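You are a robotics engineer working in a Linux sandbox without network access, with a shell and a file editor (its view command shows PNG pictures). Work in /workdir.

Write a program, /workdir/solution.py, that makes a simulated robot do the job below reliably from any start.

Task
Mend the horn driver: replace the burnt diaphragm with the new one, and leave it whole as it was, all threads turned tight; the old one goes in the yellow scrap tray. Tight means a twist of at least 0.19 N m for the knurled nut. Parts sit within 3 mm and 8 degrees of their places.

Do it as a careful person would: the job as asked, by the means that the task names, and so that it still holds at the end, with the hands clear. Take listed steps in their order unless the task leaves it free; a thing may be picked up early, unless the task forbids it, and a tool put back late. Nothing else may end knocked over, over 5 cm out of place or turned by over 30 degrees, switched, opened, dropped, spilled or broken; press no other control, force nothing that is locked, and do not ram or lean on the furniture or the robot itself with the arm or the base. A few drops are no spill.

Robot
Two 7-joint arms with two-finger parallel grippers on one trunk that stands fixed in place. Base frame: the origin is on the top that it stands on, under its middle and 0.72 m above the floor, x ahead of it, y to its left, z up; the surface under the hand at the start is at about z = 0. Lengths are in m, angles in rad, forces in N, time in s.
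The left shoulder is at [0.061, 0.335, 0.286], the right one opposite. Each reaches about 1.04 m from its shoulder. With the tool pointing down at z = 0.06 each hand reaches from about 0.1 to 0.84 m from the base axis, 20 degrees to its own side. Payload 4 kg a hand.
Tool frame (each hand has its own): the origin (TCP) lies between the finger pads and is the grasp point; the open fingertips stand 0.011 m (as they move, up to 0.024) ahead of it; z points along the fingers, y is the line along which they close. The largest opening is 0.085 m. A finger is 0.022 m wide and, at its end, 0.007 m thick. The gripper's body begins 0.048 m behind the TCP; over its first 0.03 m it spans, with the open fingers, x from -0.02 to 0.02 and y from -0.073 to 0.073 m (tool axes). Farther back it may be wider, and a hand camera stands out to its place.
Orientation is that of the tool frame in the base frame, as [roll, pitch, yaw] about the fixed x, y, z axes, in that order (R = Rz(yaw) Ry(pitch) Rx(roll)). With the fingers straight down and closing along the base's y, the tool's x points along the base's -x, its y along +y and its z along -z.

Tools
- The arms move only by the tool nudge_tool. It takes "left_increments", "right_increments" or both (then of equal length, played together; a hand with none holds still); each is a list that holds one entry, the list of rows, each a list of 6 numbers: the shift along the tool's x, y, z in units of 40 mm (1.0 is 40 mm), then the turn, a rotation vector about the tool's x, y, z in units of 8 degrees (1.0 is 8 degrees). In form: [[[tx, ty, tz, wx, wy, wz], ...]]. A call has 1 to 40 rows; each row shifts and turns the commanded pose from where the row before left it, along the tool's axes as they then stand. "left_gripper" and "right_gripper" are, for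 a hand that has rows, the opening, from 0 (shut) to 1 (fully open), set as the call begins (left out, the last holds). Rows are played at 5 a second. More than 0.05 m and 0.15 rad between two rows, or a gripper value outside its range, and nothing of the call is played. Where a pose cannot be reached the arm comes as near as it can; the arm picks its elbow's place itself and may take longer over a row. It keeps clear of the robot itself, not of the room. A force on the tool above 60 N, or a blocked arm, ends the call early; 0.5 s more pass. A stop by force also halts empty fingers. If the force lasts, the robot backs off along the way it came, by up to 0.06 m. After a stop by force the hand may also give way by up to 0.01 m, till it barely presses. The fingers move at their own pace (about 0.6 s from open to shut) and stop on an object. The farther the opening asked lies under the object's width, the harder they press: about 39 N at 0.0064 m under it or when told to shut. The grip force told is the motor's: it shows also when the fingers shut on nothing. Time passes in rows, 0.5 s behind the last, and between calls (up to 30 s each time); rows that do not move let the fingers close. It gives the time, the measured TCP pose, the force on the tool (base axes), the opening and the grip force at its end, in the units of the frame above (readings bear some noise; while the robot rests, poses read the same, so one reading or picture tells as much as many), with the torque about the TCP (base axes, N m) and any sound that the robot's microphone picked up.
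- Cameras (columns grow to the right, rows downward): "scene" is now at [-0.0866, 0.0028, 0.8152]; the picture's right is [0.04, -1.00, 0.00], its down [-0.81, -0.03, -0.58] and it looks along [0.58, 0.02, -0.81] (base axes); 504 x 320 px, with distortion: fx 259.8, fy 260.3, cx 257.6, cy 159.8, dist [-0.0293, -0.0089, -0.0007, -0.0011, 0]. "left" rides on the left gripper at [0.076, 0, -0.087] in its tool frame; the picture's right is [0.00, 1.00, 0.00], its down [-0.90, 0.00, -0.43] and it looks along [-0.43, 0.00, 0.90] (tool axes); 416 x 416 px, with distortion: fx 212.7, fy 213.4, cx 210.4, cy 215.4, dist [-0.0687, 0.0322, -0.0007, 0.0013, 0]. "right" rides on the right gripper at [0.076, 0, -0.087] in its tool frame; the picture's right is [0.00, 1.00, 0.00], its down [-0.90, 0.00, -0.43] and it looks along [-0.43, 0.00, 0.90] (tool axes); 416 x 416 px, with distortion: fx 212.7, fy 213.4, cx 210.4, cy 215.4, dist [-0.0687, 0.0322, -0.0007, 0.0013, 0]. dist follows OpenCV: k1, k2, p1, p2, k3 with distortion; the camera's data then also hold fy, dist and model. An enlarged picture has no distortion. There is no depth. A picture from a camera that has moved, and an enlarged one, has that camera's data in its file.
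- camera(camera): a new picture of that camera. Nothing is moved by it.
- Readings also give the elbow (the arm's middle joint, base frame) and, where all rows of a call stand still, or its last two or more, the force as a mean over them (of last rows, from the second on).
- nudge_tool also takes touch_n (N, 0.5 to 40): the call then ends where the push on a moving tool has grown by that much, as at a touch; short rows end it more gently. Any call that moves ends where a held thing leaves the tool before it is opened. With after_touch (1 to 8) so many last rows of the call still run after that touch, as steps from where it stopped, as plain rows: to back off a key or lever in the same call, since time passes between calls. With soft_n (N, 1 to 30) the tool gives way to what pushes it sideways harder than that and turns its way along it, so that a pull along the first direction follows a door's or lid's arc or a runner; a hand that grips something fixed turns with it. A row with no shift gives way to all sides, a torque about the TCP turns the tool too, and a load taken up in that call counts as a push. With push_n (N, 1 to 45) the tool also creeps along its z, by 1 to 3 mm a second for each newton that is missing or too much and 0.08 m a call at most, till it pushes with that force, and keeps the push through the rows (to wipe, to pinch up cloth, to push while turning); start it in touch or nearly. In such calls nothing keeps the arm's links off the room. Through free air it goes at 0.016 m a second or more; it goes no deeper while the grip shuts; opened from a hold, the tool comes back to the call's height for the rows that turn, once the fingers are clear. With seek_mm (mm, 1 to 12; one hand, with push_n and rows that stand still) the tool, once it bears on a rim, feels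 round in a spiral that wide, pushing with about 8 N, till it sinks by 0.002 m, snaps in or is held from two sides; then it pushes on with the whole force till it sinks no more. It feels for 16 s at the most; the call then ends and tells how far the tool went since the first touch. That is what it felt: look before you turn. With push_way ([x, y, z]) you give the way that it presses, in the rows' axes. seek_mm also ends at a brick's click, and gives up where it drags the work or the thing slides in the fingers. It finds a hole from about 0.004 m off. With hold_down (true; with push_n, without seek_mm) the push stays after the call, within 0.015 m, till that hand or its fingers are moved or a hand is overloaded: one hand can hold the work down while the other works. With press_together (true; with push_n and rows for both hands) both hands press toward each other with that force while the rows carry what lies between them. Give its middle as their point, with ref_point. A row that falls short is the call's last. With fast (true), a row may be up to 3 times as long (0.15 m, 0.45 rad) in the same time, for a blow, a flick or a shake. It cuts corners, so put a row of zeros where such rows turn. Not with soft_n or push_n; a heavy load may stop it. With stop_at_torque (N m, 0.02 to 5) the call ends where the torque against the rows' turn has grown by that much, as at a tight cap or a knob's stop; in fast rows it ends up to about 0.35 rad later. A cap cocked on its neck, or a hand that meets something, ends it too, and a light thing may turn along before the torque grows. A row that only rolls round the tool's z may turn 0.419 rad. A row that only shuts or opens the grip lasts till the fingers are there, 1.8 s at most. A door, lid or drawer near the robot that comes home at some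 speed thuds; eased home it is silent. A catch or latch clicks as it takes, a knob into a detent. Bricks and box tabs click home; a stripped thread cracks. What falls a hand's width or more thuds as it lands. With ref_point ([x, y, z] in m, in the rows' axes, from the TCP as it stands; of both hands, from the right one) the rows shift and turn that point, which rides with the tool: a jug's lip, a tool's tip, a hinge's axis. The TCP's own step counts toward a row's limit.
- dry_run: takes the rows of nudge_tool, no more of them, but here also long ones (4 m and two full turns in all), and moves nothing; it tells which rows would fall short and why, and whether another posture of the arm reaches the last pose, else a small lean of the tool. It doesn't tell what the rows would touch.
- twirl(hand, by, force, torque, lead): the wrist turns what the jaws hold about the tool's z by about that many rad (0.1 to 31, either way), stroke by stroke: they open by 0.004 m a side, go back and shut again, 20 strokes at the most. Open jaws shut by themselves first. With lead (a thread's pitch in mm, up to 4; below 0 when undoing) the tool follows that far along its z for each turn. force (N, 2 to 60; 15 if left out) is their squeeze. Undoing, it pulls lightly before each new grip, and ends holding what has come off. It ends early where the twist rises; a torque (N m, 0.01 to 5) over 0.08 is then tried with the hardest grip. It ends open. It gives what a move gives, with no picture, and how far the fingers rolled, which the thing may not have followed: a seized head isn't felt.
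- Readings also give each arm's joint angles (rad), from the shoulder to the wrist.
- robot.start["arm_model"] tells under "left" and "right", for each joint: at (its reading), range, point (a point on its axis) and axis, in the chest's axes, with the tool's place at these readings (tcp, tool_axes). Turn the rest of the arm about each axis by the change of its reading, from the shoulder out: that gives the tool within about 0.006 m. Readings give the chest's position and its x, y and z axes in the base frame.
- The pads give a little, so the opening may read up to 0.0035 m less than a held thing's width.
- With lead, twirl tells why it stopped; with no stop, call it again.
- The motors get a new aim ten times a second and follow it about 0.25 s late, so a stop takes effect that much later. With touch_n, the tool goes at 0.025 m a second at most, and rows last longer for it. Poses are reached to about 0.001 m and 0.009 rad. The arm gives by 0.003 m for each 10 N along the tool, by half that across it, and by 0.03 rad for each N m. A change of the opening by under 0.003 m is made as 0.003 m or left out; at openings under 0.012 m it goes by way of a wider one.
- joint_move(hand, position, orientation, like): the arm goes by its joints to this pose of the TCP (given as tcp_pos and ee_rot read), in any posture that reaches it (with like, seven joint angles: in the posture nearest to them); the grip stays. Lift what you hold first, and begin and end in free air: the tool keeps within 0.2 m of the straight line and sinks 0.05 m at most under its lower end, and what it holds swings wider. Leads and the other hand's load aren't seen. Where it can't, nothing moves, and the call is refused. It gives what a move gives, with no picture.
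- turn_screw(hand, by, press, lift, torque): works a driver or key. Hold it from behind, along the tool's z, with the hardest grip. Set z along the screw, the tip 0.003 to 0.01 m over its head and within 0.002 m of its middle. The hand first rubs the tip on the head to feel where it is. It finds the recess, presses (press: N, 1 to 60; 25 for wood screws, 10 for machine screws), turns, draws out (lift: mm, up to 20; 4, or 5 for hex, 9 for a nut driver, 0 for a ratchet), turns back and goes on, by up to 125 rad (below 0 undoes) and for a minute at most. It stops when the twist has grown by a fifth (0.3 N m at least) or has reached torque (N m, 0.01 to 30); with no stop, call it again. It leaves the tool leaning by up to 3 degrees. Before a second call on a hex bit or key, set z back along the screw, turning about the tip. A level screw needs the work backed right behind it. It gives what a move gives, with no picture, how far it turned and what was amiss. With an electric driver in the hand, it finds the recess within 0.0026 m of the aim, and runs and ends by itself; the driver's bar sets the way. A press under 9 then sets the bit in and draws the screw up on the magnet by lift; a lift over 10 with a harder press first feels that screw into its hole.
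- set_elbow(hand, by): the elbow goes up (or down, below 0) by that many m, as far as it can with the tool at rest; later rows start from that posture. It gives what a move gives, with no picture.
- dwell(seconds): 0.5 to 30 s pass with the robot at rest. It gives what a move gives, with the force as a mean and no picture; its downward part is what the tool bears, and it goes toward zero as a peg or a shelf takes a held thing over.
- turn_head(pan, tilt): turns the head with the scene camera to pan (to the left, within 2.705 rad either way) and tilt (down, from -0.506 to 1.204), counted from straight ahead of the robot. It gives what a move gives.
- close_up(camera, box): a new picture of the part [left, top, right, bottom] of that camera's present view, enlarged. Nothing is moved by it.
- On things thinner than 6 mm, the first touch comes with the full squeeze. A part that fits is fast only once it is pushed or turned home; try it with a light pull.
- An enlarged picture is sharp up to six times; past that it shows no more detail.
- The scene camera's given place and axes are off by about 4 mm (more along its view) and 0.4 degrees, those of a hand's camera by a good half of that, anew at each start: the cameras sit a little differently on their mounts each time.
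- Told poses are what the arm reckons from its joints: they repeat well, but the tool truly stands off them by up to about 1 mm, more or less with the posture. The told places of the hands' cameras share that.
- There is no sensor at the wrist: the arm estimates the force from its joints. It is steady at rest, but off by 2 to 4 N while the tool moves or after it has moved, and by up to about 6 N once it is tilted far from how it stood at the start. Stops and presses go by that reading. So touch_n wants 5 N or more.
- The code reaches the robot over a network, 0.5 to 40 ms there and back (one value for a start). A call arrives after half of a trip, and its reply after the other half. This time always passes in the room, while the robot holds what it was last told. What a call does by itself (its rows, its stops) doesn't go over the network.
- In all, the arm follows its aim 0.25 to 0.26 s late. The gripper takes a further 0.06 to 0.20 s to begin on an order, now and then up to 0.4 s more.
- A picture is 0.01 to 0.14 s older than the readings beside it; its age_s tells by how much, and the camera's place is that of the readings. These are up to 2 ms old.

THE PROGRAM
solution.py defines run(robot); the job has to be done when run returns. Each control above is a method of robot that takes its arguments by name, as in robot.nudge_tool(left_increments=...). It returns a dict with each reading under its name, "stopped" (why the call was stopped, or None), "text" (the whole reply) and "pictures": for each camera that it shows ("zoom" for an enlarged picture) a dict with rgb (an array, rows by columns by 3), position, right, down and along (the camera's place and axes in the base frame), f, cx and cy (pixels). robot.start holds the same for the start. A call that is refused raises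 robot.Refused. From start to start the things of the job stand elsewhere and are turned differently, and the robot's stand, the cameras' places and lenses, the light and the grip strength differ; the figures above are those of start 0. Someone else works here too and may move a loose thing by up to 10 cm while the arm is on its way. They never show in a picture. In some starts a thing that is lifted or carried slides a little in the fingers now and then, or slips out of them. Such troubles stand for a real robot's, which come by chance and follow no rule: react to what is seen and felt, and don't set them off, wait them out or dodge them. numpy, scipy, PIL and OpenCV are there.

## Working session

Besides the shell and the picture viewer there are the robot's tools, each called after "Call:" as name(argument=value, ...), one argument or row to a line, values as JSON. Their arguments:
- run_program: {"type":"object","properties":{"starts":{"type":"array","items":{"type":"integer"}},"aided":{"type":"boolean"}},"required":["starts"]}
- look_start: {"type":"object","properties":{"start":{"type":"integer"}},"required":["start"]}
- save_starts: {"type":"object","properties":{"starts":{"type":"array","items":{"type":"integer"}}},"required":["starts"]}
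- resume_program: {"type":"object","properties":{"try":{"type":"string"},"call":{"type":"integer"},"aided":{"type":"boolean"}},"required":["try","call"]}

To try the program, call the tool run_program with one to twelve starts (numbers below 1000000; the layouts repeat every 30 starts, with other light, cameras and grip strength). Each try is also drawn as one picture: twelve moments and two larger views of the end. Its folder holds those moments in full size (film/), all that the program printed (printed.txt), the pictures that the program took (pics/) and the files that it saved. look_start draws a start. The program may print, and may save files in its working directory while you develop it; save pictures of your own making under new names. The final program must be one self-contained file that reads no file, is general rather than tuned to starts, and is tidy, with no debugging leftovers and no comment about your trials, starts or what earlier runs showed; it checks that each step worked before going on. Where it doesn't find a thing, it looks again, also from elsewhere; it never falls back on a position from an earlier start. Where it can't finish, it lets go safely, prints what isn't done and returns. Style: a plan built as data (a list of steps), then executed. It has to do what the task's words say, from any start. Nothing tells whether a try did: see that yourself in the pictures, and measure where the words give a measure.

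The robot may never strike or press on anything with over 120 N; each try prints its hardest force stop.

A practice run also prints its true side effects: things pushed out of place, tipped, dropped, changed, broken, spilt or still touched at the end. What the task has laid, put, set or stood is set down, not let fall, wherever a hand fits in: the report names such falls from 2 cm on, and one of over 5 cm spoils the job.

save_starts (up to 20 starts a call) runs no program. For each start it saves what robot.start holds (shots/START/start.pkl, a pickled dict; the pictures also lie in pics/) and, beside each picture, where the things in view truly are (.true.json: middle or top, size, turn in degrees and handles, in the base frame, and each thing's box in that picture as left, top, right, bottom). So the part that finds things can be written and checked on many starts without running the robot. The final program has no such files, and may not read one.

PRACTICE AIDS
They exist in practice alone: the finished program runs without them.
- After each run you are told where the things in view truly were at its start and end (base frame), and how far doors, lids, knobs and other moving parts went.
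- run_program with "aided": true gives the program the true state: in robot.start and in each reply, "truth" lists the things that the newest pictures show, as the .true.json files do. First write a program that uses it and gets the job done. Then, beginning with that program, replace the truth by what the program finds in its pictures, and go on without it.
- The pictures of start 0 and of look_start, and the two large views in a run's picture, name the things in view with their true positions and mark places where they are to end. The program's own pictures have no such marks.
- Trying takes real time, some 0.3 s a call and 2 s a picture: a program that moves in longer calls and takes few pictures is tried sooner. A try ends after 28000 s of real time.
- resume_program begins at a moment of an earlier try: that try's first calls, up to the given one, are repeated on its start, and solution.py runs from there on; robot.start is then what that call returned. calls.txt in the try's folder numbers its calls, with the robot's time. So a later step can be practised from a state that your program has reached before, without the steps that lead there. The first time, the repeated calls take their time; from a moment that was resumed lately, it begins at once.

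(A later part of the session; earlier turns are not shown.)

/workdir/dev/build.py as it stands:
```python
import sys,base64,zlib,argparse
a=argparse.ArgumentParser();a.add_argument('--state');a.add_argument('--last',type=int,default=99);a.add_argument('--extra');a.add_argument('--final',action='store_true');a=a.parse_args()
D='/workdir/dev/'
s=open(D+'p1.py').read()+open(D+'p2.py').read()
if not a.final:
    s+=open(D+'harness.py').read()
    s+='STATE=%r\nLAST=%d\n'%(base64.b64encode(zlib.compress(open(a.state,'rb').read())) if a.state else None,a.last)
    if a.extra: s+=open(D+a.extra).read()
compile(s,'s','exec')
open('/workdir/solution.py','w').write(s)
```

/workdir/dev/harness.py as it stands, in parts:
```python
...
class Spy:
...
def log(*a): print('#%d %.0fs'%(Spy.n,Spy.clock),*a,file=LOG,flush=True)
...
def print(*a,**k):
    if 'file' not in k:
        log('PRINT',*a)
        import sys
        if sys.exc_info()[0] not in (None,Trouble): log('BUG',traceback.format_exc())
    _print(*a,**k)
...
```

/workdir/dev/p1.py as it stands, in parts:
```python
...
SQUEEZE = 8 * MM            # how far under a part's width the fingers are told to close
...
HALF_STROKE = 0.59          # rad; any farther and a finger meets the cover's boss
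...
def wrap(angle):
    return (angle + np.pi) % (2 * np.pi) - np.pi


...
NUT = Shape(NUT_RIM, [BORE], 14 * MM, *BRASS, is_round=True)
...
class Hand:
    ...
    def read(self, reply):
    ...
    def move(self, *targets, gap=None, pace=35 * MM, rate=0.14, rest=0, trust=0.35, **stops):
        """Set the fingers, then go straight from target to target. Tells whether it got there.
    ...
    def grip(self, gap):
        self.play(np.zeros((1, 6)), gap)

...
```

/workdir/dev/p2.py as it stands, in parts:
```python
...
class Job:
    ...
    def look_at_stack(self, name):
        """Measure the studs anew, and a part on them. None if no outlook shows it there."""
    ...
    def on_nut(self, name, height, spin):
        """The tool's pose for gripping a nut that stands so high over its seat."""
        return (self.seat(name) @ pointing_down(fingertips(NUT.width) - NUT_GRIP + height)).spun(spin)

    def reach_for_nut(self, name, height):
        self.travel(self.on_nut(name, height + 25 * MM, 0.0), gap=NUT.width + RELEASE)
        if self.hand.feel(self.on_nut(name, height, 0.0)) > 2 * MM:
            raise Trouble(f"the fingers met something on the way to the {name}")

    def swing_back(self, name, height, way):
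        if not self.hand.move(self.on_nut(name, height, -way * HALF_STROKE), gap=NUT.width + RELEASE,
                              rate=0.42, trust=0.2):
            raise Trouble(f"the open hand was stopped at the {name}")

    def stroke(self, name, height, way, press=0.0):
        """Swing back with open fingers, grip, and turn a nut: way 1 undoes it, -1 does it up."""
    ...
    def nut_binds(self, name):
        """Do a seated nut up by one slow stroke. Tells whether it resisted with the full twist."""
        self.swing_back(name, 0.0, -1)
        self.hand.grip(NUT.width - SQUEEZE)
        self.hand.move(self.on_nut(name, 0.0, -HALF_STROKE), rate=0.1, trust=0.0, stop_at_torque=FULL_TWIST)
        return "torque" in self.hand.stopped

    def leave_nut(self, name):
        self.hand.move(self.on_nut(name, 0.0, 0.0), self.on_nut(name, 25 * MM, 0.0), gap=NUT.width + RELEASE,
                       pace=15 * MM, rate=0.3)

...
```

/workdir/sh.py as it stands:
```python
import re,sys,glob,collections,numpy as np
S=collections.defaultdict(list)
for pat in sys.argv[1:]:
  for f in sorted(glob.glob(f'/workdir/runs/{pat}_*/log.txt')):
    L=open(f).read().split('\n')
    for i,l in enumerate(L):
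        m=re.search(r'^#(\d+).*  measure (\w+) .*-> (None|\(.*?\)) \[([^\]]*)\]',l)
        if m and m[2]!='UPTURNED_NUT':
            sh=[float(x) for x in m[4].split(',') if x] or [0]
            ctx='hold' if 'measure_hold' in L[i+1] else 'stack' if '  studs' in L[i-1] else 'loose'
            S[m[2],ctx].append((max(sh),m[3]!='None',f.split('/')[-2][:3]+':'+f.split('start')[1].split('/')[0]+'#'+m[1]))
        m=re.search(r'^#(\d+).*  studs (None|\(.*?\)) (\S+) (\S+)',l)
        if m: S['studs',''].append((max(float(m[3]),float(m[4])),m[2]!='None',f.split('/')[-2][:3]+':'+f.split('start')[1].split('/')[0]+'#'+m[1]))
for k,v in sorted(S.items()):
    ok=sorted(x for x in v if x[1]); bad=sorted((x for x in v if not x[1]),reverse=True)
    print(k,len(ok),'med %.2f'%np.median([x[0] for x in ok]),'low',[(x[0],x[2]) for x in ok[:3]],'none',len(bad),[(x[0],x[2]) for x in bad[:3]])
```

Call:
run_program(
  starts=[679,654,52001,627,631,623,613,662],
)

```text
start 679: the program ran to its end; ended at 842 s after 512 calls; force stops 0; side effects: none; picture: runs/037_start679/film.png
truly, at the start (base frame, m): diaphragm middle [0.401, 0.013, 0.019], turned 76.0 degrees; fibre spacer middle [0.515, -0.07, 0.064], turned 0.0 degrees; driver cover middle [0.515, -0.07, 0.081], turned 0.0 degrees; knurled nut middle [0.472, -0.07, 0.083], turned 0.0 degrees; knurled nut middle [0.558, -0.07, 0.083], turned 0.0 degrees; burnt diaphragm middle [0.515, -0.07, 0.059], turned 0.0 degrees; yellow scrap tray top [0.64, 0.038, 0.016], turned 0.0 degrees; driver leaflet middle [0.537, 0.263, 0.133], turned 6.0 degrees; driver magnet middle [0.515, -0.07, 0.051], turned 0.0 degrees; driver job board middle [0.515, -0.04, 0.006], turned 0.0 degrees; scrap tray middle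 [0.64, 0.038, 0.024], turned 0.0 degrees; teal t-shirt middle [0.138, 0.163, 0.026], its own corners (two of the hem, then the upper outer ends) [[0.19, 0.269, 0.002], [0.095, 0.174, 0.002], [0.126, 0.171, 0.006], [0.227, 0.206, 0.001]], the middle of its top edge [0.123, 0.096, 0.004], 22% lying open
truly, at the end (base frame, m): diaphragm middle [0.515, -0.07, 0.059], turned 0.0 degrees; fibre spacer middle [0.514, -0.07, 0.064], turned -1.0 degrees; driver cover middle [0.514, -0.07, 0.081], turned -1.0 degrees; knurled nut middle [0.471, -0.07, 0.083], turned -14.0 degrees; knurled nut middle [0.557, -0.071, 0.083], turned 14.0 degrees; burnt diaphragm middle [0.644, 0.038, 0.023], turned 0.0 degrees; yellow scrap tray top [0.64, 0.038, 0.016], turned 0.0 degrees; driver magnet middle [0.514, -0.071, 0.051], turned -1.0 degrees; driver job board middle [0.515, -0.04, 0.006], turned 0.0 degrees; scrap tray middle [0.64, 0.038, 0.024], turned 0.0 degrees; driver leaflet middle [0.537, 0.263, 0.133], turned 6.0 degrees
finished; real 1399

start 654: the program ran to its end; ended at 876 s after 527 calls; force stops 0; side effects: none; picture: runs/037_start654/film.png
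truly, at the start (base frame, m): diaphragm middle [0.414, 0.126, 0.016], turned 169.0 degrees; fibre spacer middle [0.23, -0.015, 0.064], turned -90.0 degrees; driver cover middle [0.23, -0.015, 0.081], turned -90.0 degrees; knurled nut middle [0.23, 0.028, 0.083], turned -90.0 degrees; knurled nut middle [0.23, -0.058, 0.083], turned -90.0 degrees; burnt diaphragm middle [0.23, -0.015, 0.059], turned -90.0 degrees; yellow scrap tray top [0.338, -0.14, 0.016], turned -90.0 degrees; yellow duster middle [0.401, -0.411, 0.017], its own corners [[0.402, -0.505, 0.001], [0.387, -0.4, 0.001], [0.468, -0.315, 0.001], [0.466, -0.492, 0.001]], 30% lying open; scrap tray middle [0.338, -0.14, 0.024], turned -90.0 degrees; driver leaflet middle [0.591, -0.011, 0.133], turned -90.0 degrees; teal t-shirt middle [0.463, 0.362, 0.026], its own corners (two of the hem, then the upper outer ends) [[0.569, 0.31, 0.002], [0.474, 0.405, 0.002], [0.471, 0.374, 0.006], [0.506, 0.273, 0.001]], the middle of its top edge [0.396, 0.377, 0.004], 22% lying open; driver magnet middle [0.23, -0.015, 0.051], turned -90.0 degrees; driver job board middle [0.26, -0.015, 0.006], turned -90.0 degrees
truly, at the end (base frame, m): diaphragm middle [0.229, -0.015, 0.059], turned 90.0 degrees; fibre spacer middle [0.229, -0.016, 0.064], turned -90.0 degrees; driver cover middle [0.229, -0.016, 0.081], turned -90.0 degrees; knurled nut middle [0.229, 0.028, 0.083], turned -50.0 degrees; knurled nut middle [0.229, -0.058, 0.083], turned -100.0 degrees; burnt diaphragm middle [0.338, -0.141, 0.023], turned -90.0 degrees; yellow scrap tray top [0.338, -0.14, 0.016], turned -90.0 degrees; driver magnet middle [0.229, -0.015, 0.051], turned -90.0 degrees; driver job board middle [0.26, -0.015, 0.006], turned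 -90.0 degrees; scrap tray middle [0.338, -0.14, 0.024], turned -90.0 degrees; driver leaflet middle [0.591, -0.011, 0.133], turned -90.0 degrees; teal t-shirt middle [0.463, 0.362, 0.026], its own corners (two of the hem, then the upper outer ends) [[0.569, 0.31, 0.002], [0.474, 0.405, 0.002], [0.471, 0.374, 0.006], [0.506, 0.273, 0.001]], the middle of its top edge [0.396, 0.377, 0.004], 22% lying open
lay_aside cover: something lies where the cover was to go
lay_aside cover: the cover is not in the fingers
put_on cover: the cover is not in the fingers
screw_on near nut: the near nut is not in the fingers
finished; real 1495

start 52001: the program ran to its end; ended at 831 s after 508 calls; force stops 0; side effects: none; picture: runs/037_start52001/film.png
truly, at the start (base frame, m): diaphragm middle [0.224, 0.16, 0.019], turned 6.0 degrees; fibre spacer middle [0.23, -0.015, 0.064], turned -90.0 degrees; driver cover middle [0.23, -0.015, 0.081], turned -90.0 degrees; knurled nut middle [0.23, 0.028, 0.083], turned -90.0 degrees; knurled nut middle [0.23, -0.058, 0.083], turned -90.0 degrees; burnt diaphragm middle [0.23, -0.015, 0.059], turned -90.0 degrees; yellow scrap tray top [0.338, -0.14, 0.016], turned -90.0 degrees; driver leaflet middle [0.568, -0.008, 0.133], turned -96.0 degrees; teal t-shirt middle [0.462, 0.362, 0.026], its own corners (two of the hem, then the upper outer ends) [[0.568, 0.31, 0.002], [0.474, 0.405, 0.002], [0.471, 0.374, 0.006], [0.506, 0.273, 0.001]], the middle of its top edge [0.396, 0.377, 0.004], 22% lying open; scrap tray middle [0.338, -0.14, 0.024], turned -90.0 degrees; driver magnet middle [0.23, -0.015, 0.051], turned -90.0 degrees; driver job board middle [0.26, -0.015, 0.006], turned -90.0 degrees
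truly, at the end (base frame, m): diaphragm middle [0.23, -0.016, 0.059], turned 90.0 degrees; fibre spacer middle [0.231, -0.016, 0.064], turned -90.0 degrees; driver cover middle [0.23, -0.017, 0.081], turned -90.0 degrees; knurled nut middle [0.23, 0.027, 0.083], turned -170.0 degrees; knurled nut middle [0.23, -0.059, 0.083], turned -17.0 degrees; burnt diaphragm middle [0.343, -0.141, 0.023], turned -89.0 degrees; yellow scrap tray top [0.34, -0.14, 0.016], turned -90.0 degrees; driver magnet middle [0.23, -0.016, 0.051], turned -90.0 degrees; driver job board middle [0.26, -0.015, 0.006], turned -90.0 degrees; scrap tray middle [0.34, -0.14, 0.024], turned -90.0 degrees; driver leaflet middle [0.568, -0.008, 0.133], turned -96.0 degrees; teal t-shirt middle [0.462, 0.362, 0.026], its own corners (two of the hem, then the upper outer ends) [[0.568, 0.31, 0.002], [0.474, 0.405, 0.002], [0.471, 0.374, 0.006], [0.506, 0.273, 0.001]], the middle of its top edge [0.396, 0.377, 0.004], 22% lying open
finished; real 1347

start 627: the program ran to its end; ended at 857 s after 527 calls; force stops 0; side effects: none; picture: runs/037_start627/film.png
truly, at the start (base frame, m): diaphragm middle [0.339, 0.082, 0.019], turned 165.0 degrees; fibre spacer middle [0.515, -0.07, 0.064], turned 0.0 degrees; driver cover middle [0.515, -0.07, 0.081], turned 0.0 degrees; knurled nut middle [0.472, -0.07, 0.083], turned 0.0 degrees; knurled nut middle [0.558, -0.07, 0.083], turned 0.0 degrees; burnt diaphragm middle [0.515, -0.07, 0.059], turned 0.0 degrees; yellow scrap tray top [0.64, 0.038, 0.016], turned 0.0 degrees; driver leaflet middle [0.538, 0.268, 0.133], turned 5.0 degrees; driver magnet middle [0.515, -0.07, 0.051], turned 0.0 degrees; driver job board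 middle [0.515, -0.04, 0.006], turned 0.0 degrees; scrap tray middle [0.64, 0.038, 0.024], turned 0.0 degrees; teal t-shirt middle [0.138, 0.162, 0.026], its own corners (two of the hem, then the upper outer ends) [[0.19, 0.268, 0.002], [0.095, 0.174, 0.002], [0.126, 0.171, 0.006], [0.227, 0.206, 0.001]], the middle of its top edge [0.123, 0.096, 0.004], 22% lying open
truly, at the end (base frame, m): diaphragm middle [0.515, -0.071, 0.059], turned 180.0 degrees; fibre spacer middle [0.514, -0.07, 0.064], turned 0.0 degrees; driver cover middle [0.514, -0.071, 0.081], turned 0.0 degrees; knurled nut middle [0.472, -0.07, 0.083], turned 44.0 degrees; knurled nut middle [0.558, -0.071, 0.083], turned 17.0 degrees; burnt diaphragm middle [0.643, 0.039, 0.023], turned 178.0 degrees; yellow scrap tray top [0.64, 0.038, 0.016], turned 0.0 degrees; driver magnet middle [0.515, -0.071, 0.051], turned 0.0 degrees; driver job board middle [0.515, -0.04, 0.006], turned 0.0 degrees; scrap tray middle [0.64, 0.038, 0.024], turned 0.0 degrees; driver leaflet middle [0.538, 0.268, 0.133], turned 5.0 degrees
screw_on far nut: the far nut is not in the fingers
finished; real 1453

start 631: the program ran to its end; ended at 876 s after 531 calls; force stops 0; side effects: none; picture: runs/037_start631/film.png
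truly, at the start (base frame, m): diaphragm middle [0.427, 0.106, 0.016], turned 176.0 degrees; fibre spacer middle [0.515, -0.07, 0.064], turned 0.0 degrees; driver cover middle [0.515, -0.07, 0.081], turned 0.0 degrees; knurled nut middle [0.472, -0.07, 0.083], turned 0.0 degrees; knurled nut middle [0.558, -0.07, 0.083], turned 0.0 degrees; burnt diaphragm middle [0.515, -0.07, 0.059], turned 0.0 degrees; yellow scrap tray top [0.64, 0.038, 0.016], turned 0.0 degrees; driver leaflet middle [0.536, 0.269, 0.133], turned 2.0 degrees; driver magnet middle [0.515, -0.07, 0.051], turned 0.0 degrees; driver job board middle [0.515, -0.04, 0.006], turned 0.0 degrees; scrap tray middle [0.64, 0.038, 0.024], turned 0.0 degrees; teal t-shirt middle [0.138, 0.162, 0.026], its own corners (two of the hem, then the upper outer ends) [[0.19, 0.268, 0.002], [0.095, 0.174, 0.002], [0.126, 0.171, 0.006], [0.227, 0.206, 0.001]], the middle of its top edge [0.123, 0.096, 0.004], 22% lying open
truly, at the end (base frame, m): diaphragm middle [0.515, -0.07, 0.059], turned 180.0 degrees; fibre spacer middle [0.515, -0.07, 0.064], turned -1.0 degrees; driver cover middle [0.515, -0.07, 0.081], turned -1.0 degrees; knurled nut middle [0.472, -0.07, 0.083], turned 34.0 degrees; knurled nut middle [0.558, -0.071, 0.083], turned 14.0 degrees; burnt diaphragm middle [0.642, 0.039, 0.023], turned 0.0 degrees; yellow scrap tray top [0.64, 0.039, 0.016], turned 0.0 degrees; driver magnet middle [0.515, -0.07, 0.051], turned -1.0 degrees; driver job board middle [0.515, -0.04, 0.006], turned 0.0 degrees; scrap tray middle [0.64, 0.039, 0.024], turned 0.0 degrees; driver leaflet middle [0.536, 0.269, 0.133], turned 2.0 degrees
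lay_aside near nut: the near nut is not in the fingers
finished; real 1473

start 623: the program ran to its end; ended at 875 s after 521 calls; force stops 0; side effects: none; picture: runs/037_start623/film.png
truly, at the start (base frame, m): diaphragm middle [0.373, -0.079, 0.019], turned -83.0 degrees; fibre spacer middle [0.515, -0.07, 0.064], turned 0.0 degrees; driver cover middle [0.515, -0.07, 0.081], turned 0.0 degrees; knurled nut middle [0.472, -0.07, 0.083], turned 0.0 degrees; knurled nut middle [0.558, -0.07, 0.083], turned 0.0 degrees; burnt diaphragm middle [0.515, -0.07, 0.059], turned 0.0 degrees; yellow scrap tray top [0.64, 0.038, 0.016], turned 0.0 degrees; driver leaflet middle [0.562, 0.29, 0.133], turned 0.0 degrees; driver magnet middle [0.515, -0.07, 0.051], turned 0.0 degrees; driver job board middle [0.515, -0.04, 0.006], turned 0.0 degrees; scrap tray middle [0.64, 0.038, 0.024], turned 0.0 degrees; teal t-shirt middle [0.138, 0.162, 0.026], its own corners (two of the hem, then the upper outer ends) [[0.19, 0.268, 0.002], [0.095, 0.174, 0.002], [0.126, 0.171, 0.006], [0.227, 0.206, 0.001]], the middle of its top edge [0.123, 0.096, 0.004], 22% lying open
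truly, at the end (base frame, m): diaphragm middle [0.515, -0.07, 0.059], turned 180.0 degrees; fibre spacer middle [0.514, -0.07, 0.064], turned 0.0 degrees; driver cover middle [0.514, -0.071, 0.081], turned 0.0 degrees; knurled nut middle [0.472, -0.071, 0.083], turned 8.0 degrees; knurled nut middle [0.558, -0.071, 0.083], turned -48.0 degrees; burnt diaphragm middle [0.64, 0.04, 0.023], turned 0.0 degrees; yellow scrap tray top [0.64, 0.038, 0.016], turned 0.0 degrees; driver magnet middle [0.515, -0.071, 0.051], turned 0.0 degrees; driver job board middle [0.515, -0.04, 0.006], turned 0.0 degrees; scrap tray middle [0.64, 0.038, 0.024], turned 0.0 degrees; driver leaflet middle [0.562, 0.29, 0.133], turned 0.0 degrees
finished; real 1431

start 613: the program ran to its end; ended at 813 s after 505 calls; force stops 0; side effects: none; picture: runs/037_start613/film.png
truly, at the start (base frame, m): diaphragm middle [0.265, 0.168, 0.019], turned -122.0 degrees; fibre spacer middle [0.23, -0.015, 0.064], turned -90.0 degrees; driver cover middle [0.23, -0.015, 0.081], turned -90.0 degrees; knurled nut middle [0.23, 0.028, 0.083], turned -90.0 degrees; knurled nut middle [0.23, -0.058, 0.083], turned -90.0 degrees; burnt diaphragm middle [0.23, -0.015, 0.059], turned -90.0 degrees; yellow scrap tray top [0.338, -0.14, 0.016], turned -90.0 degrees; driver leaflet middle [0.557, -0.051, 0.133], turned -93.0 degrees; yellow duster middle [0.401, -0.411, 0.017], its own corners [[0.402, -0.505, 0.001], [0.387, -0.399, 0.001], [0.468, -0.315, 0.001], [0.467, -0.492, 0.001]], 30% lying open; scrap tray middle [0.338, -0.14, 0.024], turned -90.0 degrees; teal t-shirt middle [0.462, 0.362, 0.026], its own corners (two of the hem, then the upper outer ends) [[0.568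, 0.31, 0.002], [0.474, 0.405, 0.002], [0.471, 0.374, 0.006], [0.506, 0.273, 0.001]], the middle of its top edge [0.396, 0.377, 0.004], 22% lying open; driver magnet middle [0.23, -0.015, 0.051], turned -90.0 degrees; driver job board middle [0.26, -0.015, 0.006], turned -90.0 degrees
truly, at the end (base frame, m): diaphragm middle [0.229, -0.015, 0.059], turned -90.0 degrees; fibre spacer middle [0.229, -0.015, 0.064], turned -90.0 degrees; driver cover middle [0.229, -0.015, 0.081], turned -90.0 degrees; knurled nut middle [0.229, 0.028, 0.083], turned -81.0 degrees; knurled nut middle [0.229, -0.058, 0.083], turned -108.0 degrees; burnt diaphragm middle [0.337, -0.141, 0.023], turned -90.0 degrees; yellow scrap tray top [0.338, -0.14, 0.016], turned -90.0 degrees; driver magnet middle [0.229, -0.015, 0.051], turned -90.0 degrees; driver job board middle [0.26, -0.015, 0.006], turned -90.0 degrees; scrap tray middle [0.338, -0.14, 0.024], turned -90.0 degrees; driver leaflet middle [0.557, -0.051, 0.133], turned -93.0 degrees; teal t-shirt middle [0.462, 0.362, 0.026], its own corners (two of the hem, then the upper outer ends) [[0.568, 0.31, 0.002], [0.474, 0.405, 0.002], [0.471, 0.374, 0.006], [0.506, 0.273, 0.001]], the middle of its top edge [0.396, 0.377, 0.004], 22% lying open
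finished; real 1411

start 662: the program ran to its end; ended at 847 s after 515 calls; force stops 0; side effects: none; picture: runs/037_start662/film.png
truly, at the start (base frame, m): diaphragm middle [0.391, 0.073, 0.019], turned 97.0 degrees; fibre spacer middle [0.515, -0.07, 0.064], turned 0.0 degrees; driver cover middle [0.515, -0.07, 0.081], turned 0.0 degrees; knurled nut middle [0.472, -0.07, 0.083], turned 0.0 degrees; knurled nut middle [0.558, -0.07, 0.083], turned 0.0 degrees; burnt diaphragm middle [0.515, -0.07, 0.059], turned 0.0 degrees; yellow scrap tray top [0.64, 0.038, 0.016], turned 0.0 degrees; driver leaflet middle [0.526, 0.271, 0.133], turned -6.0 degrees; driver magnet middle [0.515, -0.07, 0.051], turned 0.0 degrees; driver job board middle [0.515, -0.04, 0.006], turned 0.0 degrees; scrap tray middle [0.64, 0.038, 0.024], turned 0.0 degrees; teal t-shirt middle [0.138, 0.163, 0.026], its own corners (two of the hem, then the upper outer ends) [[0.19, 0.269, 0.002], [0.095, 0.174, 0.002], [0.126, 0.171, 0.006], [0.227, 0.206, 0.001]], the middle of its top edge [0.123, 0.096, 0.004], 22% lying open
truly, at the end (base frame, m): diaphragm middle [0.516, -0.072, 0.059], turned 180.0 degrees; fibre spacer middle [0.515, -0.071, 0.064], turned 0.0 degrees; driver cover middle [0.515, -0.071, 0.081], turned -1.0 degrees; knurled nut middle [0.472, -0.071, 0.083], turned 15.0 degrees; knurled nut middle [0.558, -0.071, 0.083], turned 17.0 degrees; burnt diaphragm middle [0.642, 0.038, 0.023], turned 0.0 degrees; yellow scrap tray top [0.64, 0.038, 0.016], turned 0.0 degrees; driver magnet middle [0.515, -0.071, 0.051], turned 0.0 degrees; driver job board middle [0.515, -0.04, 0.006], turned 0.0 degrees; scrap tray middle [0.64,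 0.038, 0.024], turned 0.0 degrees; driver leaflet middle [0.526, 0.271, 0.133], turned -6.0 degrees
finished; real 1420
```

```bash
cd /workdir; python3 sh.py 037 | cut -c1-200; python3 - <<'EOF'
import re,glob,numpy as np
for f in sorted(glob.glob('runs/037_*/log.txt')):
    L=[l for l in open(f) if ' play ' in l or 'STEP' in l]; out=[]
    def tz(l): return float(re.findall(r'gap\S+ \[[^\]]*\] \[([^\]]*)\]',l)[0].split()[2])
    def yaw(l): return float(re.findall(r' y(-?[\d.]+) t',l)[0])
    for i,l in enumerate(L):
        if 'STEP tighten' in l: out.append('|')
        if 'stop_at_torque' in l:
            out.append('%.2f/%d%s'%(tz(l)-tz(L[i-1]),(yaw(L[i-1])-yaw(l))%360,'*' if 'torque grew' in l else ''))
            if 'stop_at' not in L[i+3]: out.append('end %.2f F%s'%(tz(L[i+2]),re.findall(r' F([\d.]+)',L[i+2])[0]))
    print(f[14:20],' '.join(out))
EOF
f=runs/037_start654/log.txt;  a=$(grep -n "STEP lay_aside \['cover" $f | cut -d: -f1); sed -n "$a,\$p" $f | grep -v "  ! " | sed 's/ J .*//' | cut -c1-190 | sed -n 2,34p
```

```text
('BURNT', 'hold') 16 med 0.83 low [(0.68, '037:52001#236'), (0.72, '037:52001#234'), (0.81, '037:613#240')] none 0 []
('BURNT', 'loose') 8 med 0.89 low [(0.84, '037:679#251'), (0.86, '037:627#251'), (0.86, '037:631#259')] none 0 []
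('BURNT', 'stack') 8 med 0.80 low [(0.66, '037:52001#229'), (0.73, '037:679#238'), (0.78, '037:631#246')] none 0 []
('COVER', 'hold') 30 med 0.74 low [(0.62, '037:52001#284'), (0.66, '037:654#307'), (0.69, '037:623#203')] none 4 [(0.46, '037:654#212'), (0.41, '037:654#215'), (0.39, '037:654#205')]
('COVER', 'loose') 20 med 0.99 low [(0.72, '037:52001#195'), (0.8, '037:52001#193'), (0.8, '037:52001#197')] none 4 [(0.43, '037:654#211'), (0.41, '037:654#204'), (0.39, '037:654#207')]
('COVER', 'stack') 16 med 0.80 low [(0.72, '037:52001#191'), (0.76, '037:627#206'), (0.76, '037:631#214')] none 0 []
('DRIVER', 'loose') 16 med 0.91 low [(0.83, '037:52001#5'), (0.83, '037:654#5'), (0.86, '037:623#5')] none 15 [(0.45, '037:627#6'), (0.43, '037:679#5'), (0.43, '037:631#5')]
('NEW', 'hold') 16 med 0.83 low [(0.74, '037:631#268'), (0.78, '037:52001#253'), (0.79, '037:679#260')] none 0 []
('NEW', 'loose') 18 med 0.96 low [(0.85, '037:631#18'), (0.86, '037:627#255'), (0.91, '037:623#255')] none 2 [(0.19, '037:623#248'), (0.18, '037:623#250')]
('NEW', 'stack') 8 med 0.86 low [(0.83, '037:679#272'), (0.84, '037:52001#260'), (0.84, '037:613#267')] none 0 []
('NUT', 'hold') 63 med 0.89 low [(0.56, '037:613#390'), (0.66, '037:52001#306'), (0.7, '037:52001#304')] none 0 []
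('NUT', 'loose') 35 med 0.99 low [(0.96, '037:52001#299'), (0.96, '037:613#113'), (0.96, '037:613#198')] none 2 [(0.0, '037:631#123'), (0.0, '037:631#121')]
('NUT', 'stack') 64 med 0.99 low [(0.82, '037:654#30'), (0.85, '037:52001#491'), (0.86, '037:654#526')] none 0 []
('NUT_PAIR', 'loose') 32 med 0.93 low [(0.86, '037:654#17'), (0.88, '037:52001#17'), (0.88, '037:52001#23')] none 0 []
('SPACER', 'hold') 32 med 0.88 low [(0.78, '037:679#279'), (0.81, '037:52001#267'), (0.81, '037:52001#269')] none 0 []
('SPACER', 'loose') 16 med 1.00 low [(1.0, '037:52001#225'), (1.0, '037:52001#262'), (1.0, '037:613#229')] none 0 []
('SPACER', 'stack') 16 med 0.87 low [(0.81, '037:52001#212'), (0.84, '037:613#283'), (0.84, '037:679#288')] none 0 []
('studs', '') 112 med 0.94 low [(0.59, '037:654#320'), (0.67, '037:631#32'), (0.67, '037:654#199')] none 0 []
52001/ | -0.17/5* -0.20/11* -0.36/7* end 0.14 F41.6 | -0.27/7* -0.43/6* -0.11/8* end 0.34 F41.3
613/lo | 0.06/67 -0.15/5* -0.19/6* -0.34/6* end -0.08 F38.3 | 0.00/67 -0.14/4* -0.32/4* -0.09/2* end 0.28 F37.7
623/lo | -0.32/7* -0.16/8* -0.37/7* end 0.25 F39.6 | -0.08/12* -0.44/11* -0.12/12* end 0.04 F39.3
627/lo | 0.11/5* 0.03/3* -0.22/3* end 0.34 F30.3 | -0.12/7* -0.14/5* -0.07/7* end 0.40 F32.6
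631/lo | -0.10/3* -0.22/6* -0.20/7* end 0.11 F37.7 | -0.04/16* -0.16/13* -0.02/14* end -0.12 F36.7
654/lo | -0.10/10* -0.17/7* -0.23/8* end 0.09 F42.1 | 0.24/67 -0.18/10* -0.17/15* -0.30/16* end 0.41 F41.7
662/lo | -0.35/2* 0.05/2* -0.02/64* end 0.34 F24.5 | 0.08/67 -0.06/37* 0.03/6* 0.13/4* end 0.14 F22.4
679/lo | 0.04/6* 0.06/5* 0.02/6* end 0.18 F29.2 | -0.34/11* -0.10/3* 0.04/3* end 0.10 F30.4
#197 331s   free_spot cover -> (243.5 121.1 19.5 y-135.0 t0.0,0.0) 
#198 337s     play 10 85.0 {'fast': True} True (229.1 -15.4 117.3 y89.8 t0.1,-0.2) gap84.8 [ 0.  -1.4 -0.5] [ 0.21  0.08 -0.14] F0.1  q7 0.12
#199 337s   studs (228.8 -14.9 89.5 y90.1 t-0.0,-0.0) 0.67 0.36
#199 337s   measure COVER (228.8 -14.9 75.5 y90.1 t-0.0,-0.0) -> (228.8 -15.1 75.9 y90.2 t-0.3,-0.6) [0.8]  cpu0.0
#200 340s     play 2 61.6 {'fast': True} True (228.8 -15.4 121.8 y90.3 t0.1,0.3) gap61.9 [ 0.8 -2.3  0.8] [ 0.33 -0.03 -0.1 ] F0.2  q7 0.14
#201 342s     play 9 None {'touch_n': 7.0} True (228.7 -15.1 89.1 y90.3 t0.1,0.2) gap61.9 [-0.2 -2.1  1.8] [ 0.22 -0.06  0.02] F0.0  q7 0.08
#201 342s   feel (228.8 -15.1 89.6 y90.2 t0.0,0.0) -> -0.00047446572414334433 
#202 344s     play 1 43.6  True (228.9 -14.9 89.1 y90.3 t0.2,-0.2) gap51.7 [ 0.7 -1.1  2.5] [ 0.05  0.02 -0.02] F43.5  q7 0.08
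#203 347s     play 8 None  True (228.8 -15.1 119.3 y90.3 t0.1,-0.2) gap48.1 [-1.5 -1.2 -0.4] [ 0.1  -0.16 -0.06] F22.1  q7 0.13
#204 347s   measure COVER (228.8 -15.3 105.7 y90.2 t0.1,0.0) -> None [0.33, 0.32, 0.26, 0.32, 0.15, 0.28, 0.41]  cpu0.3
#205 347s   measure COVER (228.8 -15.3 105.7 y90.2 t0.1,0.0) -> None [0.34, 0.28, 0.3, 0.34, 0.39, 0.28, 0.31, 0.34, 0.27, 0.26]  cpu0.2
#205 347s   measure_hold -> False (-0.2 0.0 13.6 y0.1 t-0.2,0.2)
#206 350s     play 11 None  True (243.6 121.6 62.6 y45.2 t-0.1,0.0) gap48.1 [ 1.  -1.5 -1.7] [ 0.05  0.13 -0.02] F21.7  q7 -0.61
#207 350s   measure COVER (243.4 121.5 49.0 y45.1 t0.1,-0.3) -> None [0.3, 0.32, 0.28, 0.32, 0.18, 0.32, 0.39]  cpu0.3
#208 350s   measure COVER (243.4 121.5 49.0 y45.1 t0.1,-0.3) -> None [0.27, 0.28, 0.28, 0.29, 0.32, 0.36, 0.32, 0.28, 0.28, 0.26]  cpu0.4
#208 350s   measure_hold -> False (-0.2 0.0 13.6 y0.1 t-0.2,0.2)
#209 352s     play 12 None {'touch_n': 7.0} False (243.9 121.4 52.4 y45.2 t-0.0,-0.1) gap48.1 [-0.4 -1.3  0.6] [ 0.06 -0.03 -0.07] F21.8 stopped in row 6 (right hand): the force on the tool 
#209 352s   feel (243.6 121.3 27.1 y45.1 t0.0,-0.3) -> 0.025300737432093847 
#210 353s     play 1 43.6  True (243.9 121.4 52.4 y45.2 t-0.0,-0.1) gap48.1 [-0.6 -2.   0.9] [ 0.08 -0.09 -0.05] F22.1  q7 -0.62
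#210 353s PRINT lay_aside cover: something lies where the cover was to go
#210 353s   free_spot cover -> (322.6 71.3 19.5 y-179.9 t0.0,-0.0) 
#211 353s   measure COVER (243.8 121.2 38.8 y45.1 t0.0,-0.1) -> None [0.34, 0.28, 0.28, 0.34, 0.36, 0.43]  cpu0.2
#212 353s   measure COVER (243.8 121.2 38.8 y45.1 t0.0,-0.1) -> None [0.38, 0.2, 0.28, 0.41, 0.38, 0.46, 0.36, 0.26, 0.37, 0.25]  cpu0.3
#212 353s   measure_hold -> False (-0.2 0.0 13.6 y0.1 t-0.2,0.2)
#213 362s     play 24 None  True (322.2 70.5 63.0 y-179.7 t-0.0,0.2) gap48.1 [-0.4 -1.5 -0.7] [ 0.14 -0.05  0.02] F22.2  q7 1.50
#214 362s   measure COVER (322.4 70.5 49.4 y-179.8 t0.2,0.0) -> None [0.33, 0.35, 0.23, 0.33, 0.26, 0.33, 0.38]  cpu0.2
#215 362s   measure COVER (322.4 70.5 49.4 y-179.8 t0.2,0.0) -> None [0.38, 0.24, 0.36, 0.26, 0.28, 0.41, 0.35, 0.27, 0.41, 0.26]  cpu0.4
#215 362s   measure_hold -> False (-0.2 0.0 13.6 y0.1 t-0.2,0.2)
#216 364s     play 12 None {'touch_n': 7.0} False (323.5 71.5 58.1 y-179.8 t-0.0,0.2) gap41.9 [-0.1 -0.5  1.6] [ 0.04 -0.04 -0.16] F0.2 stopped in row 3 (right hand): the held thing left the
#216 364s   feel (322.4 71.2 27.1 y-179.8 t0.2,0.2) -> 0.030995713796153946 
#217 365s     play 1 43.6  True (323.5 71.5 58.1 y-179.8 t-0.0,0.3) gap41.9 [ 0.  -0.5  1.5] [ 0.07 -0.02 -0.14] F0.2  q7 1.49
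#217 365s PRINT lay_aside cover: the cover is not in the fingers
#218 366s     play 4 46.9  True (323.1 71.4 87.8 y-179.8 t-0.0,0.3) gap46.8 [ 1.7 -1.6  0.3] [ 0.    0.2  -0.03] F0.0  q7 1.53
```

```bash
cd /workdir/dev; grep "STATE 12" ../runs/037_start662/log.txt; cat > x8.py <<'EOF'
def extra(job,robot):
    def nuts():
        t=robot.camera(camera='right').get('truth',[])
        return [(x['centre'][:2],x['foot_top_z'],x['yaw']) for x in t if x['name']=='knurled nut']
    for name in ('far nut','near nut'):
        job.look_at_stack(name); job.reach_for_nut(name,0.0); log('TEST begin',nuts())
        h=0.0
        for i in range(12): h=job.stroke(name,h,1)
        log('TEST undone',nuts())
        for i in range(24):
            y0=None; r=job.nut_binds(name)
            log('TEST',i,r,round(np.degrees(wrap(job.on_nut(name,0,HALF_STROKE).yaw-job.hand.pose.yaw))),nuts())
        job.stroke(name,0.0,-1); log('TEST end',nuts())
        job.stroke(name,0.0,-1); log('TEST end2',nuts())
        job.leave_nut(name)
EOF
python3 build.py --state ../runs/037_start662/state_12.pkl --last 12 --extra x8.py
```

```text
#474 780s STATE 12 call 474
```

Call:
resume_program(
  try="037_start662",
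  call=474,
  aided=true,
)

```text
start 662: the program ran to its end; ended at 1152 s after 268 calls; force stops 0; side effects: none; picture: runs/038_start662/film.png
truly, at the start (base frame, m): diaphragm middle [0.391, 0.073, 0.019], turned 97.0 degrees; fibre spacer middle [0.515, -0.07, 0.064], turned 0.0 degrees; driver cover middle [0.515, -0.07, 0.081], turned 0.0 degrees; knurled nut middle [0.472, -0.07, 0.083], turned 0.0 degrees; knurled nut middle [0.558, -0.07, 0.083], turned 0.0 degrees; burnt diaphragm middle [0.515, -0.07, 0.059], turned 0.0 degrees; yellow scrap tray top [0.64, 0.038, 0.016], turned 0.0 degrees; driver leaflet middle [0.526, 0.271, 0.133], turned -6.0 degrees; driver magnet middle [0.515, -0.07, 0.051], turned 0.0 degrees; driver job board middle [0.515, -0.04, 0.006], turned 0.0 degrees; scrap tray middle [0.64, 0.038, 0.024], turned 0.0 degrees; teal t-shirt middle [0.138, 0.163, 0.026], its own corners (two of the hem, then the upper outer ends) [[0.19, 0.269, 0.002], [0.095, 0.174, 0.002], [0.126, 0.171, 0.006], [0.227, 0.206, 0.001]], the middle of its top edge [0.123, 0.096, 0.004], 22% lying open
truly, at the end (base frame, m): diaphragm middle [0.515, -0.072, 0.059], turned 179.0 degrees; fibre spacer middle [0.515, -0.071, 0.064], turned -1.0 degrees; driver cover middle [0.515, -0.071, 0.081], turned -1.0 degrees; knurled nut middle [0.472, -0.071, 0.083], turned 17.0 degrees; knurled nut middle [0.558, -0.072, 0.083], turned 20.0 degrees; burnt diaphragm middle [0.642, 0.038, 0.023], turned 0.0 degrees; yellow scrap tray top [0.64, 0.038, 0.016], turned 0.0 degrees; driver magnet middle [0.515, -0.071, 0.051], turned -1.0 degrees; driver job board middle [0.515, -0.041, 0.006], turned 0.0 degrees; scrap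 tray middle [0.64, 0.038, 0.024], turned 0.0 degrees; driver leaflet middle [0.526, 0.271, 0.133], turned -6.0 degrees; teal t-shirt middle [0.138, 0.163, 0.026], its own corners (two of the hem, then the upper outer ends) [[0.19, 0.269, 0.002], [0.095, 0.174, 0.002], [0.126, 0.171, 0.006], [0.227, 0.206, 0.001]], the middle of its top edge [0.123, 0.096, 0.004], 22% lying open
finished; real 732
```

```bash
cd /workdir; d=$(ls -dt runs/*start662* | head -1); echo $d; grep TEST $d/log.txt | cut -c1-160 | sed 's/\[0\.[0-9]*, -0\.[0-9]*\], //g'
```

```text
runs/038_start662
#480 786s TEST begin [([0.076, 0.09], 16.0), ([0.076, 0.09], 18.0)]
#505 830s TEST undone [([0.076, 0.09], 16.0), ([0.078, 0.092], 97.0)]
#509 837s TEST 0 False 68 [([0.076, 0.09], 16.0), ([0.078, 0.092], 29.0)]
#513 843s TEST 1 False 68 [([0.076, 0.09], 16.0), ([0.078, 0.092], -39.0)]
#517 849s TEST 2 False 67 [([0.076, 0.09], 16.0), ([0.077, 0.091], -106.0)]
#521 855s TEST 3 False 68 [([0.076, 0.09], 16.0), ([0.077, 0.091], -174.0)]
#525 863s TEST 4 False 67 [([0.076, 0.09], 16.0), ([0.077, 0.091], 118.0)]
#529 870s TEST 5 False 68 [([0.076, 0.09], 16.0), ([0.077, 0.091], 50.0)]
#533 876s TEST 6 False 68 [([0.076, 0.09], 16.0), ([0.077, 0.091], -18.0)]
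#537 883s TEST 7 False 68 [([0.076, 0.09], 16.0), ([0.077, 0.091], -86.0)]
#541 889s TEST 8 False 68 [([0.076, 0.09], 16.0), ([0.076, 0.09], -154.0)]
#545 895s TEST 9 False 68 [([0.076, 0.09], 16.0), ([0.076, 0.09], 139.0)]
#549 901s TEST 10 False 67 [([0.076, 0.09], 16.0), ([0.076, 0.09], 71.0)]
#553 906s TEST 11 True 47 [([0.076, 0.09], 16.0), ([0.076, 0.09], 32.0)]
#557 910s TEST 12 True 2 [([0.076, 0.09], 16.0), ([0.076, 0.09], 34.0)]
#561 915s TEST 13 True 27 [([0.076, 0.09], 16.0), ([0.076, 0.09], 25.0)]
#565 918s TEST 14 True 2 [([0.076, 0.09], 16.0), ([0.076, 0.09], 25.0)]
#569 923s TEST 15 True 29 [([0.076, 0.09], 16.0), ([0.076, 0.09], 23.0)]
#573 927s TEST 16 True 3 [([0.076, 0.09], 16.0), ([0.076, 0.09], 23.0)]
#577 930s TEST 17 True 0 [([0.076, 0.09], 16.0), ([0.076, 0.09], 23.0)]
#581 933s TEST 18 True 1 [([0.076, 0.09], 16.0), ([0.076, 0.09], 22.0)]
#585 936s TEST 19 True 1 [([0.076, 0.09], 16.0), ([0.076, 0.09], 22.0)]
#589 940s TEST 20 True 1 [([0.076, 0.09], 16.0), ([0.076, 0.09], 22.0)]
#593 943s TEST 21 True 2 [([0.076, 0.09], 16.0), ([0.076, 0.09], 22.0)]
#597 947s TEST 22 True 2 [([0.076, 0.09], 16.0), ([0.076, 0.09], 22.0)]
#601 950s TEST 23 True 1 [([0.076, 0.09], 16.0), ([0.076, 0.09], 22.0)]
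#604 953s TEST end [([0.076, 0.09], 16.0), ([0.076, 0.09], 22.0)]
#607 957s TEST end2 [([0.076, 0.09], 16.0), ([0.076, 0.09], 20.0)]
#614 967s TEST begin [([0.076, 0.09], 16.0), ([0.076, 0.09], 20.0)]
#639 1011s TEST undone [([0.078, 0.092], 97.0), ([0.076, 0.09], 20.0)]
#643 1018s TEST 0 False 68 [([0.078, 0.092], 29.0), ([0.076, 0.09], 20.0)]
#647 1024s TEST 1 False 67 [([0.078, 0.092], -38.0), ([0.076, 0.09], 20.0)]
#651 1031s TEST 2 False 68 [([0.078, 0.092], -106.0), ([0.076, 0.09], 20.0)]
#655 1038s TEST 3 False 68 [([0.077, 0.091], -173.0), ([0.076, 0.09], 20.0)]
#659 1044s TEST 4 False 68 [([0.077, 0.091], 119.0), ([0.076, 0.09], 20.0)]
#663 1050s TEST 5 False 67 [([0.077, 0.091], 51.0), ([0.076, 0.09], 20.0)]
#667 1056s TEST 6 False 68 [([0.077, 0.091], -17.0), ([0.076, 0.09], 20.0)]
#671 1064s TEST 7 False 68 [([0.077, 0.091], -84.0), ([0.076, 0.09], 20.0)]
#675 1071s TEST 8 False 68 [([0.076, 0.09], -152.0), ([0.076, 0.09], 20.0)]
#679 1078s TEST 9 False 68 [([0.076, 0.09], 140.0), ([0.076, 0.09], 20.0)]
#683 1084s TEST 10 False 68 [([0.076, 0.09], 72.0), ([0.076, 0.09], 20.0)]
#687 1090s TEST 11 True 37 [([0.076, 0.09], 40.0), ([0.076, 0.09], 20.0)]
#691 1097s TEST 12 True 64 [([0.076, 0.09], 21.0), ([0.076, 0.09], 20.0)]
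#695 1101s TEST 13 True 0 [([0.076, 0.09], 20.0), ([0.076, 0.09], 20.0)]
#699 1104s TEST 14 True 2 [([0.076, 0.09], 20.0), ([0.076, 0.09], 20.0)]
#703 1111s TEST 15 True 62 [([0.076, 0.09], 19.0), ([0.076, 0.09], 20.0)]
#707 1116s TEST 16 True 4 [([0.076, 0.09], 19.0), ([0.076, 0.09], 20.0)]
#711 1119s TEST 17 True 2 [([0.076, 0.09], 19.0), ([0.076, 0.09], 20.0)]
#715 1122s TEST 18 True 2 [([0.076, 0.09], 19.0), ([0.076, 0.09], 20.0)]
#719 1126s TEST 19 True 3 [([0.076, 0.09], 19.0), ([0.076, 0.09], 20.0)]
#723 1129s TEST 20 True 2 [([0.076, 0.09], 19.0), ([0.076, 0.09], 20.0)]
#727 1133s TEST 21 True 2 [([0.076, 0.09], 19.0), ([0.076, 0.09], 20.0)]
#731 1140s TEST 22 False 67 [([0.076, 0.09], 18.0), ([0.076, 0.09], 20.0)]
#735 1144s TEST 23 True 2 [([0.076, 0.09], 18.0), ([0.076, 0.09], 20.0)]
#738 1147s TEST end [([0.076, 0.09], 17.0), ([0.076, 0.09], 20.0)]
#741 1151s TEST end2 [([0.076, 0.09], 17.0), ([0.076, 0.09], 20.0)]
```

```bash
cd /workdir/dev; cat > x9.py <<'EOF'
def extra(job,robot):
    def nuts():
        t=robot.camera(camera='right').get('truth',[])
        return [x for x in t if x['name']=='knurled nut']
    def trial(name,level,back=False):
        job.swing_back(name,0.0,-1); job.hand.grip(NUT.width-SQUEEZE)
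        t0=Spy.last['right_wrist_torque'][2]
        job.hand.move(job.on_nut(name,0.0,-HALF_STROKE),rate=0.1,trust=0.0,stop_at_torque=level)
        r='%d%s/%.2f'%(round(np.degrees(wrap(job.on_nut(name,0,HALF_STROKE).yaw-job.hand.pose.yaw))),'*'*('torque' in job.hand.stopped),Spy.last['right_wrist_torque'][2]-t0)
        if job.hand.stopped: TXT[:]=[job.hand.stopped]
        if back: job.hand.move(job.on_nut(name,0.0,HALF_STROKE),rate=0.42,trust=0.0)
        return r
    TXT=[]
    name='near nut'
    job.look_at_stack(name); job.reach_for_nut(name,0.0); log('TEST begin',nuts()[0])
    for i in range(3): job.stroke(name,0.0,-1)
    for level in (0.28,0.34,0.40,0.46,0.52,0.6):
        log('TEST tight',level,[trial(name,level) for i in range(8)],[x['yaw'] for x in nuts()])
    for i in range(3): job.stroke(name,0.0,1)
    for level in (0.04,0.08,0.12,0.16,0.2):
        log('TEST loose',level,[trial(name,level,True) for i in range(8)],[x['yaw'] for x in nuts()])
    log('TEST',TXT)
EOF
python3 build.py --state ../runs/037_start662/state_12.pkl --last 12 --extra x9.py
```

```text
(no output)
```

Call:
resume_program(
  try="037_start662",
  call=474,
  aided=true,
)

```text
start 662: the program ran to its end; ended at 1241 s after 333 calls; force stops 0; side effects: hd nut is still touched; picture: runs/039_start662/film.png
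truly, at the start (base frame, m): diaphragm middle [0.391, 0.073, 0.019], turned 97.0 degrees; fibre spacer middle [0.515, -0.07, 0.064], turned 0.0 degrees; driver cover middle [0.515, -0.07, 0.081], turned 0.0 degrees; knurled nut middle [0.472, -0.07, 0.083], turned 0.0 degrees; knurled nut middle [0.558, -0.07, 0.083], turned 0.0 degrees; burnt diaphragm middle [0.515, -0.07, 0.059], turned 0.0 degrees; yellow scrap tray top [0.64, 0.038, 0.016], turned 0.0 degrees; driver leaflet middle [0.526, 0.271, 0.133], turned -6.0 degrees; driver magnet middle [0.515, -0.07, 0.051], turned 0.0 degrees; driver job board middle [0.515, -0.04, 0.006], turned 0.0 degrees; scrap tray middle [0.64, 0.038, 0.024], turned 0.0 degrees; teal t-shirt middle [0.138, 0.163, 0.026], its own corners (two of the hem, then the upper outer ends) [[0.19, 0.269, 0.002], [0.095, 0.174, 0.002], [0.126, 0.171, 0.006], [0.227, 0.206, 0.001]], the middle of its top edge [0.123, 0.096, 0.004], 22% lying open
truly, at the end (base frame, m): diaphragm middle [0.516, -0.073, 0.059], turned 179.0 degrees; fibre spacer middle [0.515, -0.072, 0.064], turned -1.0 degrees; driver cover middle [0.515, -0.072, 0.081], turned -2.0 degrees; knurled nut middle [0.472, -0.071, 0.083], turned 8.0 degrees; knurled nut middle [0.558, -0.073, 0.083], turned 18.0 degrees; burnt diaphragm middle [0.643, 0.038, 0.023], turned 0.0 degrees; yellow scrap tray top [0.64, 0.037, 0.016], turned 0.0 degrees; driver magnet middle [0.515, -0.072, 0.051], turned -1.0 degrees; driver job board middle [0.515, -0.041, 0.006], turned 0.0 degrees; scrap tray middle [0.64, 0.037, 0.024], turned 0.0 degrees; driver leaflet middle [0.526, 0.271, 0.133], turned -6.0 degrees; teal t-shirt middle [0.138, 0.163, 0.026], its own corners (two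 of the hem, then the upper outer ends) [[0.19, 0.269, 0.002], [0.095, 0.174, 0.002], [0.126, 0.171, 0.006], [0.227, 0.206, 0.001]], the middle of its top edge [0.123, 0.096, 0.004], 22% lying open
finished; real 834
```

```bash
cd /workdir; d=$(ls -dt runs/*start662* | head -1); echo $d; grep TEST $d/log.txt | cut -c1-400; python3 - <<'EOF'
import re,glob,numpy as np
o={}
for f in glob.glob('runs/*/log.txt'):
    v=[float(m) for m in re.findall(r'play \d+ 17.9 .*gap25.* F([\d.]+)',open(f).read())]
    if len(v)>10: o[f.split('start')[1].split('/')[0]]=round(np.median(v),1)
print(sorted((float(v),k) for k,v in o.items()))
EOF
```

```text
runs/039_start662
#480 785s TEST begin {'name': 'knurled nut', 'centre': [0.472, -0.071, 0.083], 'size': [0.026, 0.026, 0.014], 'yaw': 16.0, 'tilt': 0, 'foot_top_z': [0.076, 0.09]}
#511 824s TEST tight 0.28 ['5*/0.13', '6*/-0.08', '5*/0.03', '6*/0.21', '5*/0.09', '7*/-0.03', '6*/0.02', '6*/-0.11'] [15.0, 18.0]
#536 860s TEST tight 0.34 ['67/0.24', '10*/-0.09', '7*/0.07', '40*/0.02', '7*/-0.06', '41*/0.00', '7*/0.14', '67/0.23'] [13.0, 18.0]
#561 913s TEST tight 0.4 ['68/0.01', '41*/-0.01', '67/-0.26', '68/0.04', '68/0.05', '12*/0.21', '68/0.00', '45*/-0.14'] [8.0, 18.0]
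#586 963s TEST tight 0.46 ['67/-0.03', '46*/-0.19', '67/-0.03', '67/-0.10', '68/0.07', '18*/0.03', '68/-0.04', '68/0.11'] [6.0, 17.0]
#611 1017s TEST tight 0.52 ['68/0.11', '68/0.13', '67/0.03', '16*/0.10', '67/0.03', '68/0.10', '68/0.08', '68/-0.03'] [4.0, 17.0]
#636 1073s TEST tight 0.6 ['67/0.16', '68/0.10', '67/0.05', '67/-0.05', '68/0.05', '68/0.15', '67/0.13', '68/0.00'] [2.0, 17.0]
#675 1115s TEST loose 0.04 ['0*/-0.15', '0*/-0.26', '0*/-0.23', '0*/-0.28', '0*/-0.06', '1*/-0.02', '0*/-0.01', '0*/-0.10'] [4.0, 17.0]
#708 1144s TEST loose 0.08 ['0*/-0.05', '0*/-0.10', '2*/-0.16', '0*/-0.13', '0*/-0.21', '0*/-0.29', '1*/-0.13', '0*/-0.12'] [5.0, 17.0]
#741 1173s TEST loose 0.12 ['1*/-0.26', '0*/-0.31', '1*/-0.29', '0*/-0.06', '1*/-0.13', '0*/-0.18', '0*/-0.10', '1*/-0.18'] [6.0, 17.0]
#774 1206s TEST loose 0.16 ['1*/-0.23', '2*/-0.22', '2*/-0.02', '1*/-0.40', '14*/-0.27', '12*/-0.17', '1*/-0.25', '10*/-0.46'] [7.0, 17.0]
#807 1241s TEST loose 0.2 ['46*/-0.15', '12*/-0.31', '13*/-0.20', '10*/-0.24', '15*/-0.12', '10*/-0.15', '13*/-0.16', '3*/-0.48'] [8.0, 18.0]
#807 1241s TEST ['stopped in row 2 (right hand): the torque grew by the amount asked; the commanded pose is now the measured one']
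[(23.7, '662'), (23.9, '8'), (24.7, '11'), (25.1, '2'), (27.8, '24'), (28.5, '679'), (30.2, '16'), (30.5, '13'), (31.1, '5'), (31.7, '627'), (31.8, '14'), (32.9, '7'), (33.3, '8417'), (34.0, '25'), (34.2, '28'), (34.8, '22'), (35.2, '20014'), (35.4, '20035'), (35.9, '1'), (37.9, '0'), (37.9, '631'), (38.9, '613'), (39.0, '29'), (40.0, '15'), (40.6, '3'), (40.7, '623'), (41.0, '19'), (42.5, '654'), (42.5, '9'), (42.8, '52001'), (42.9, '4'), (42.9, '6'), (45.6, '20'), (46.7, '10')]
```

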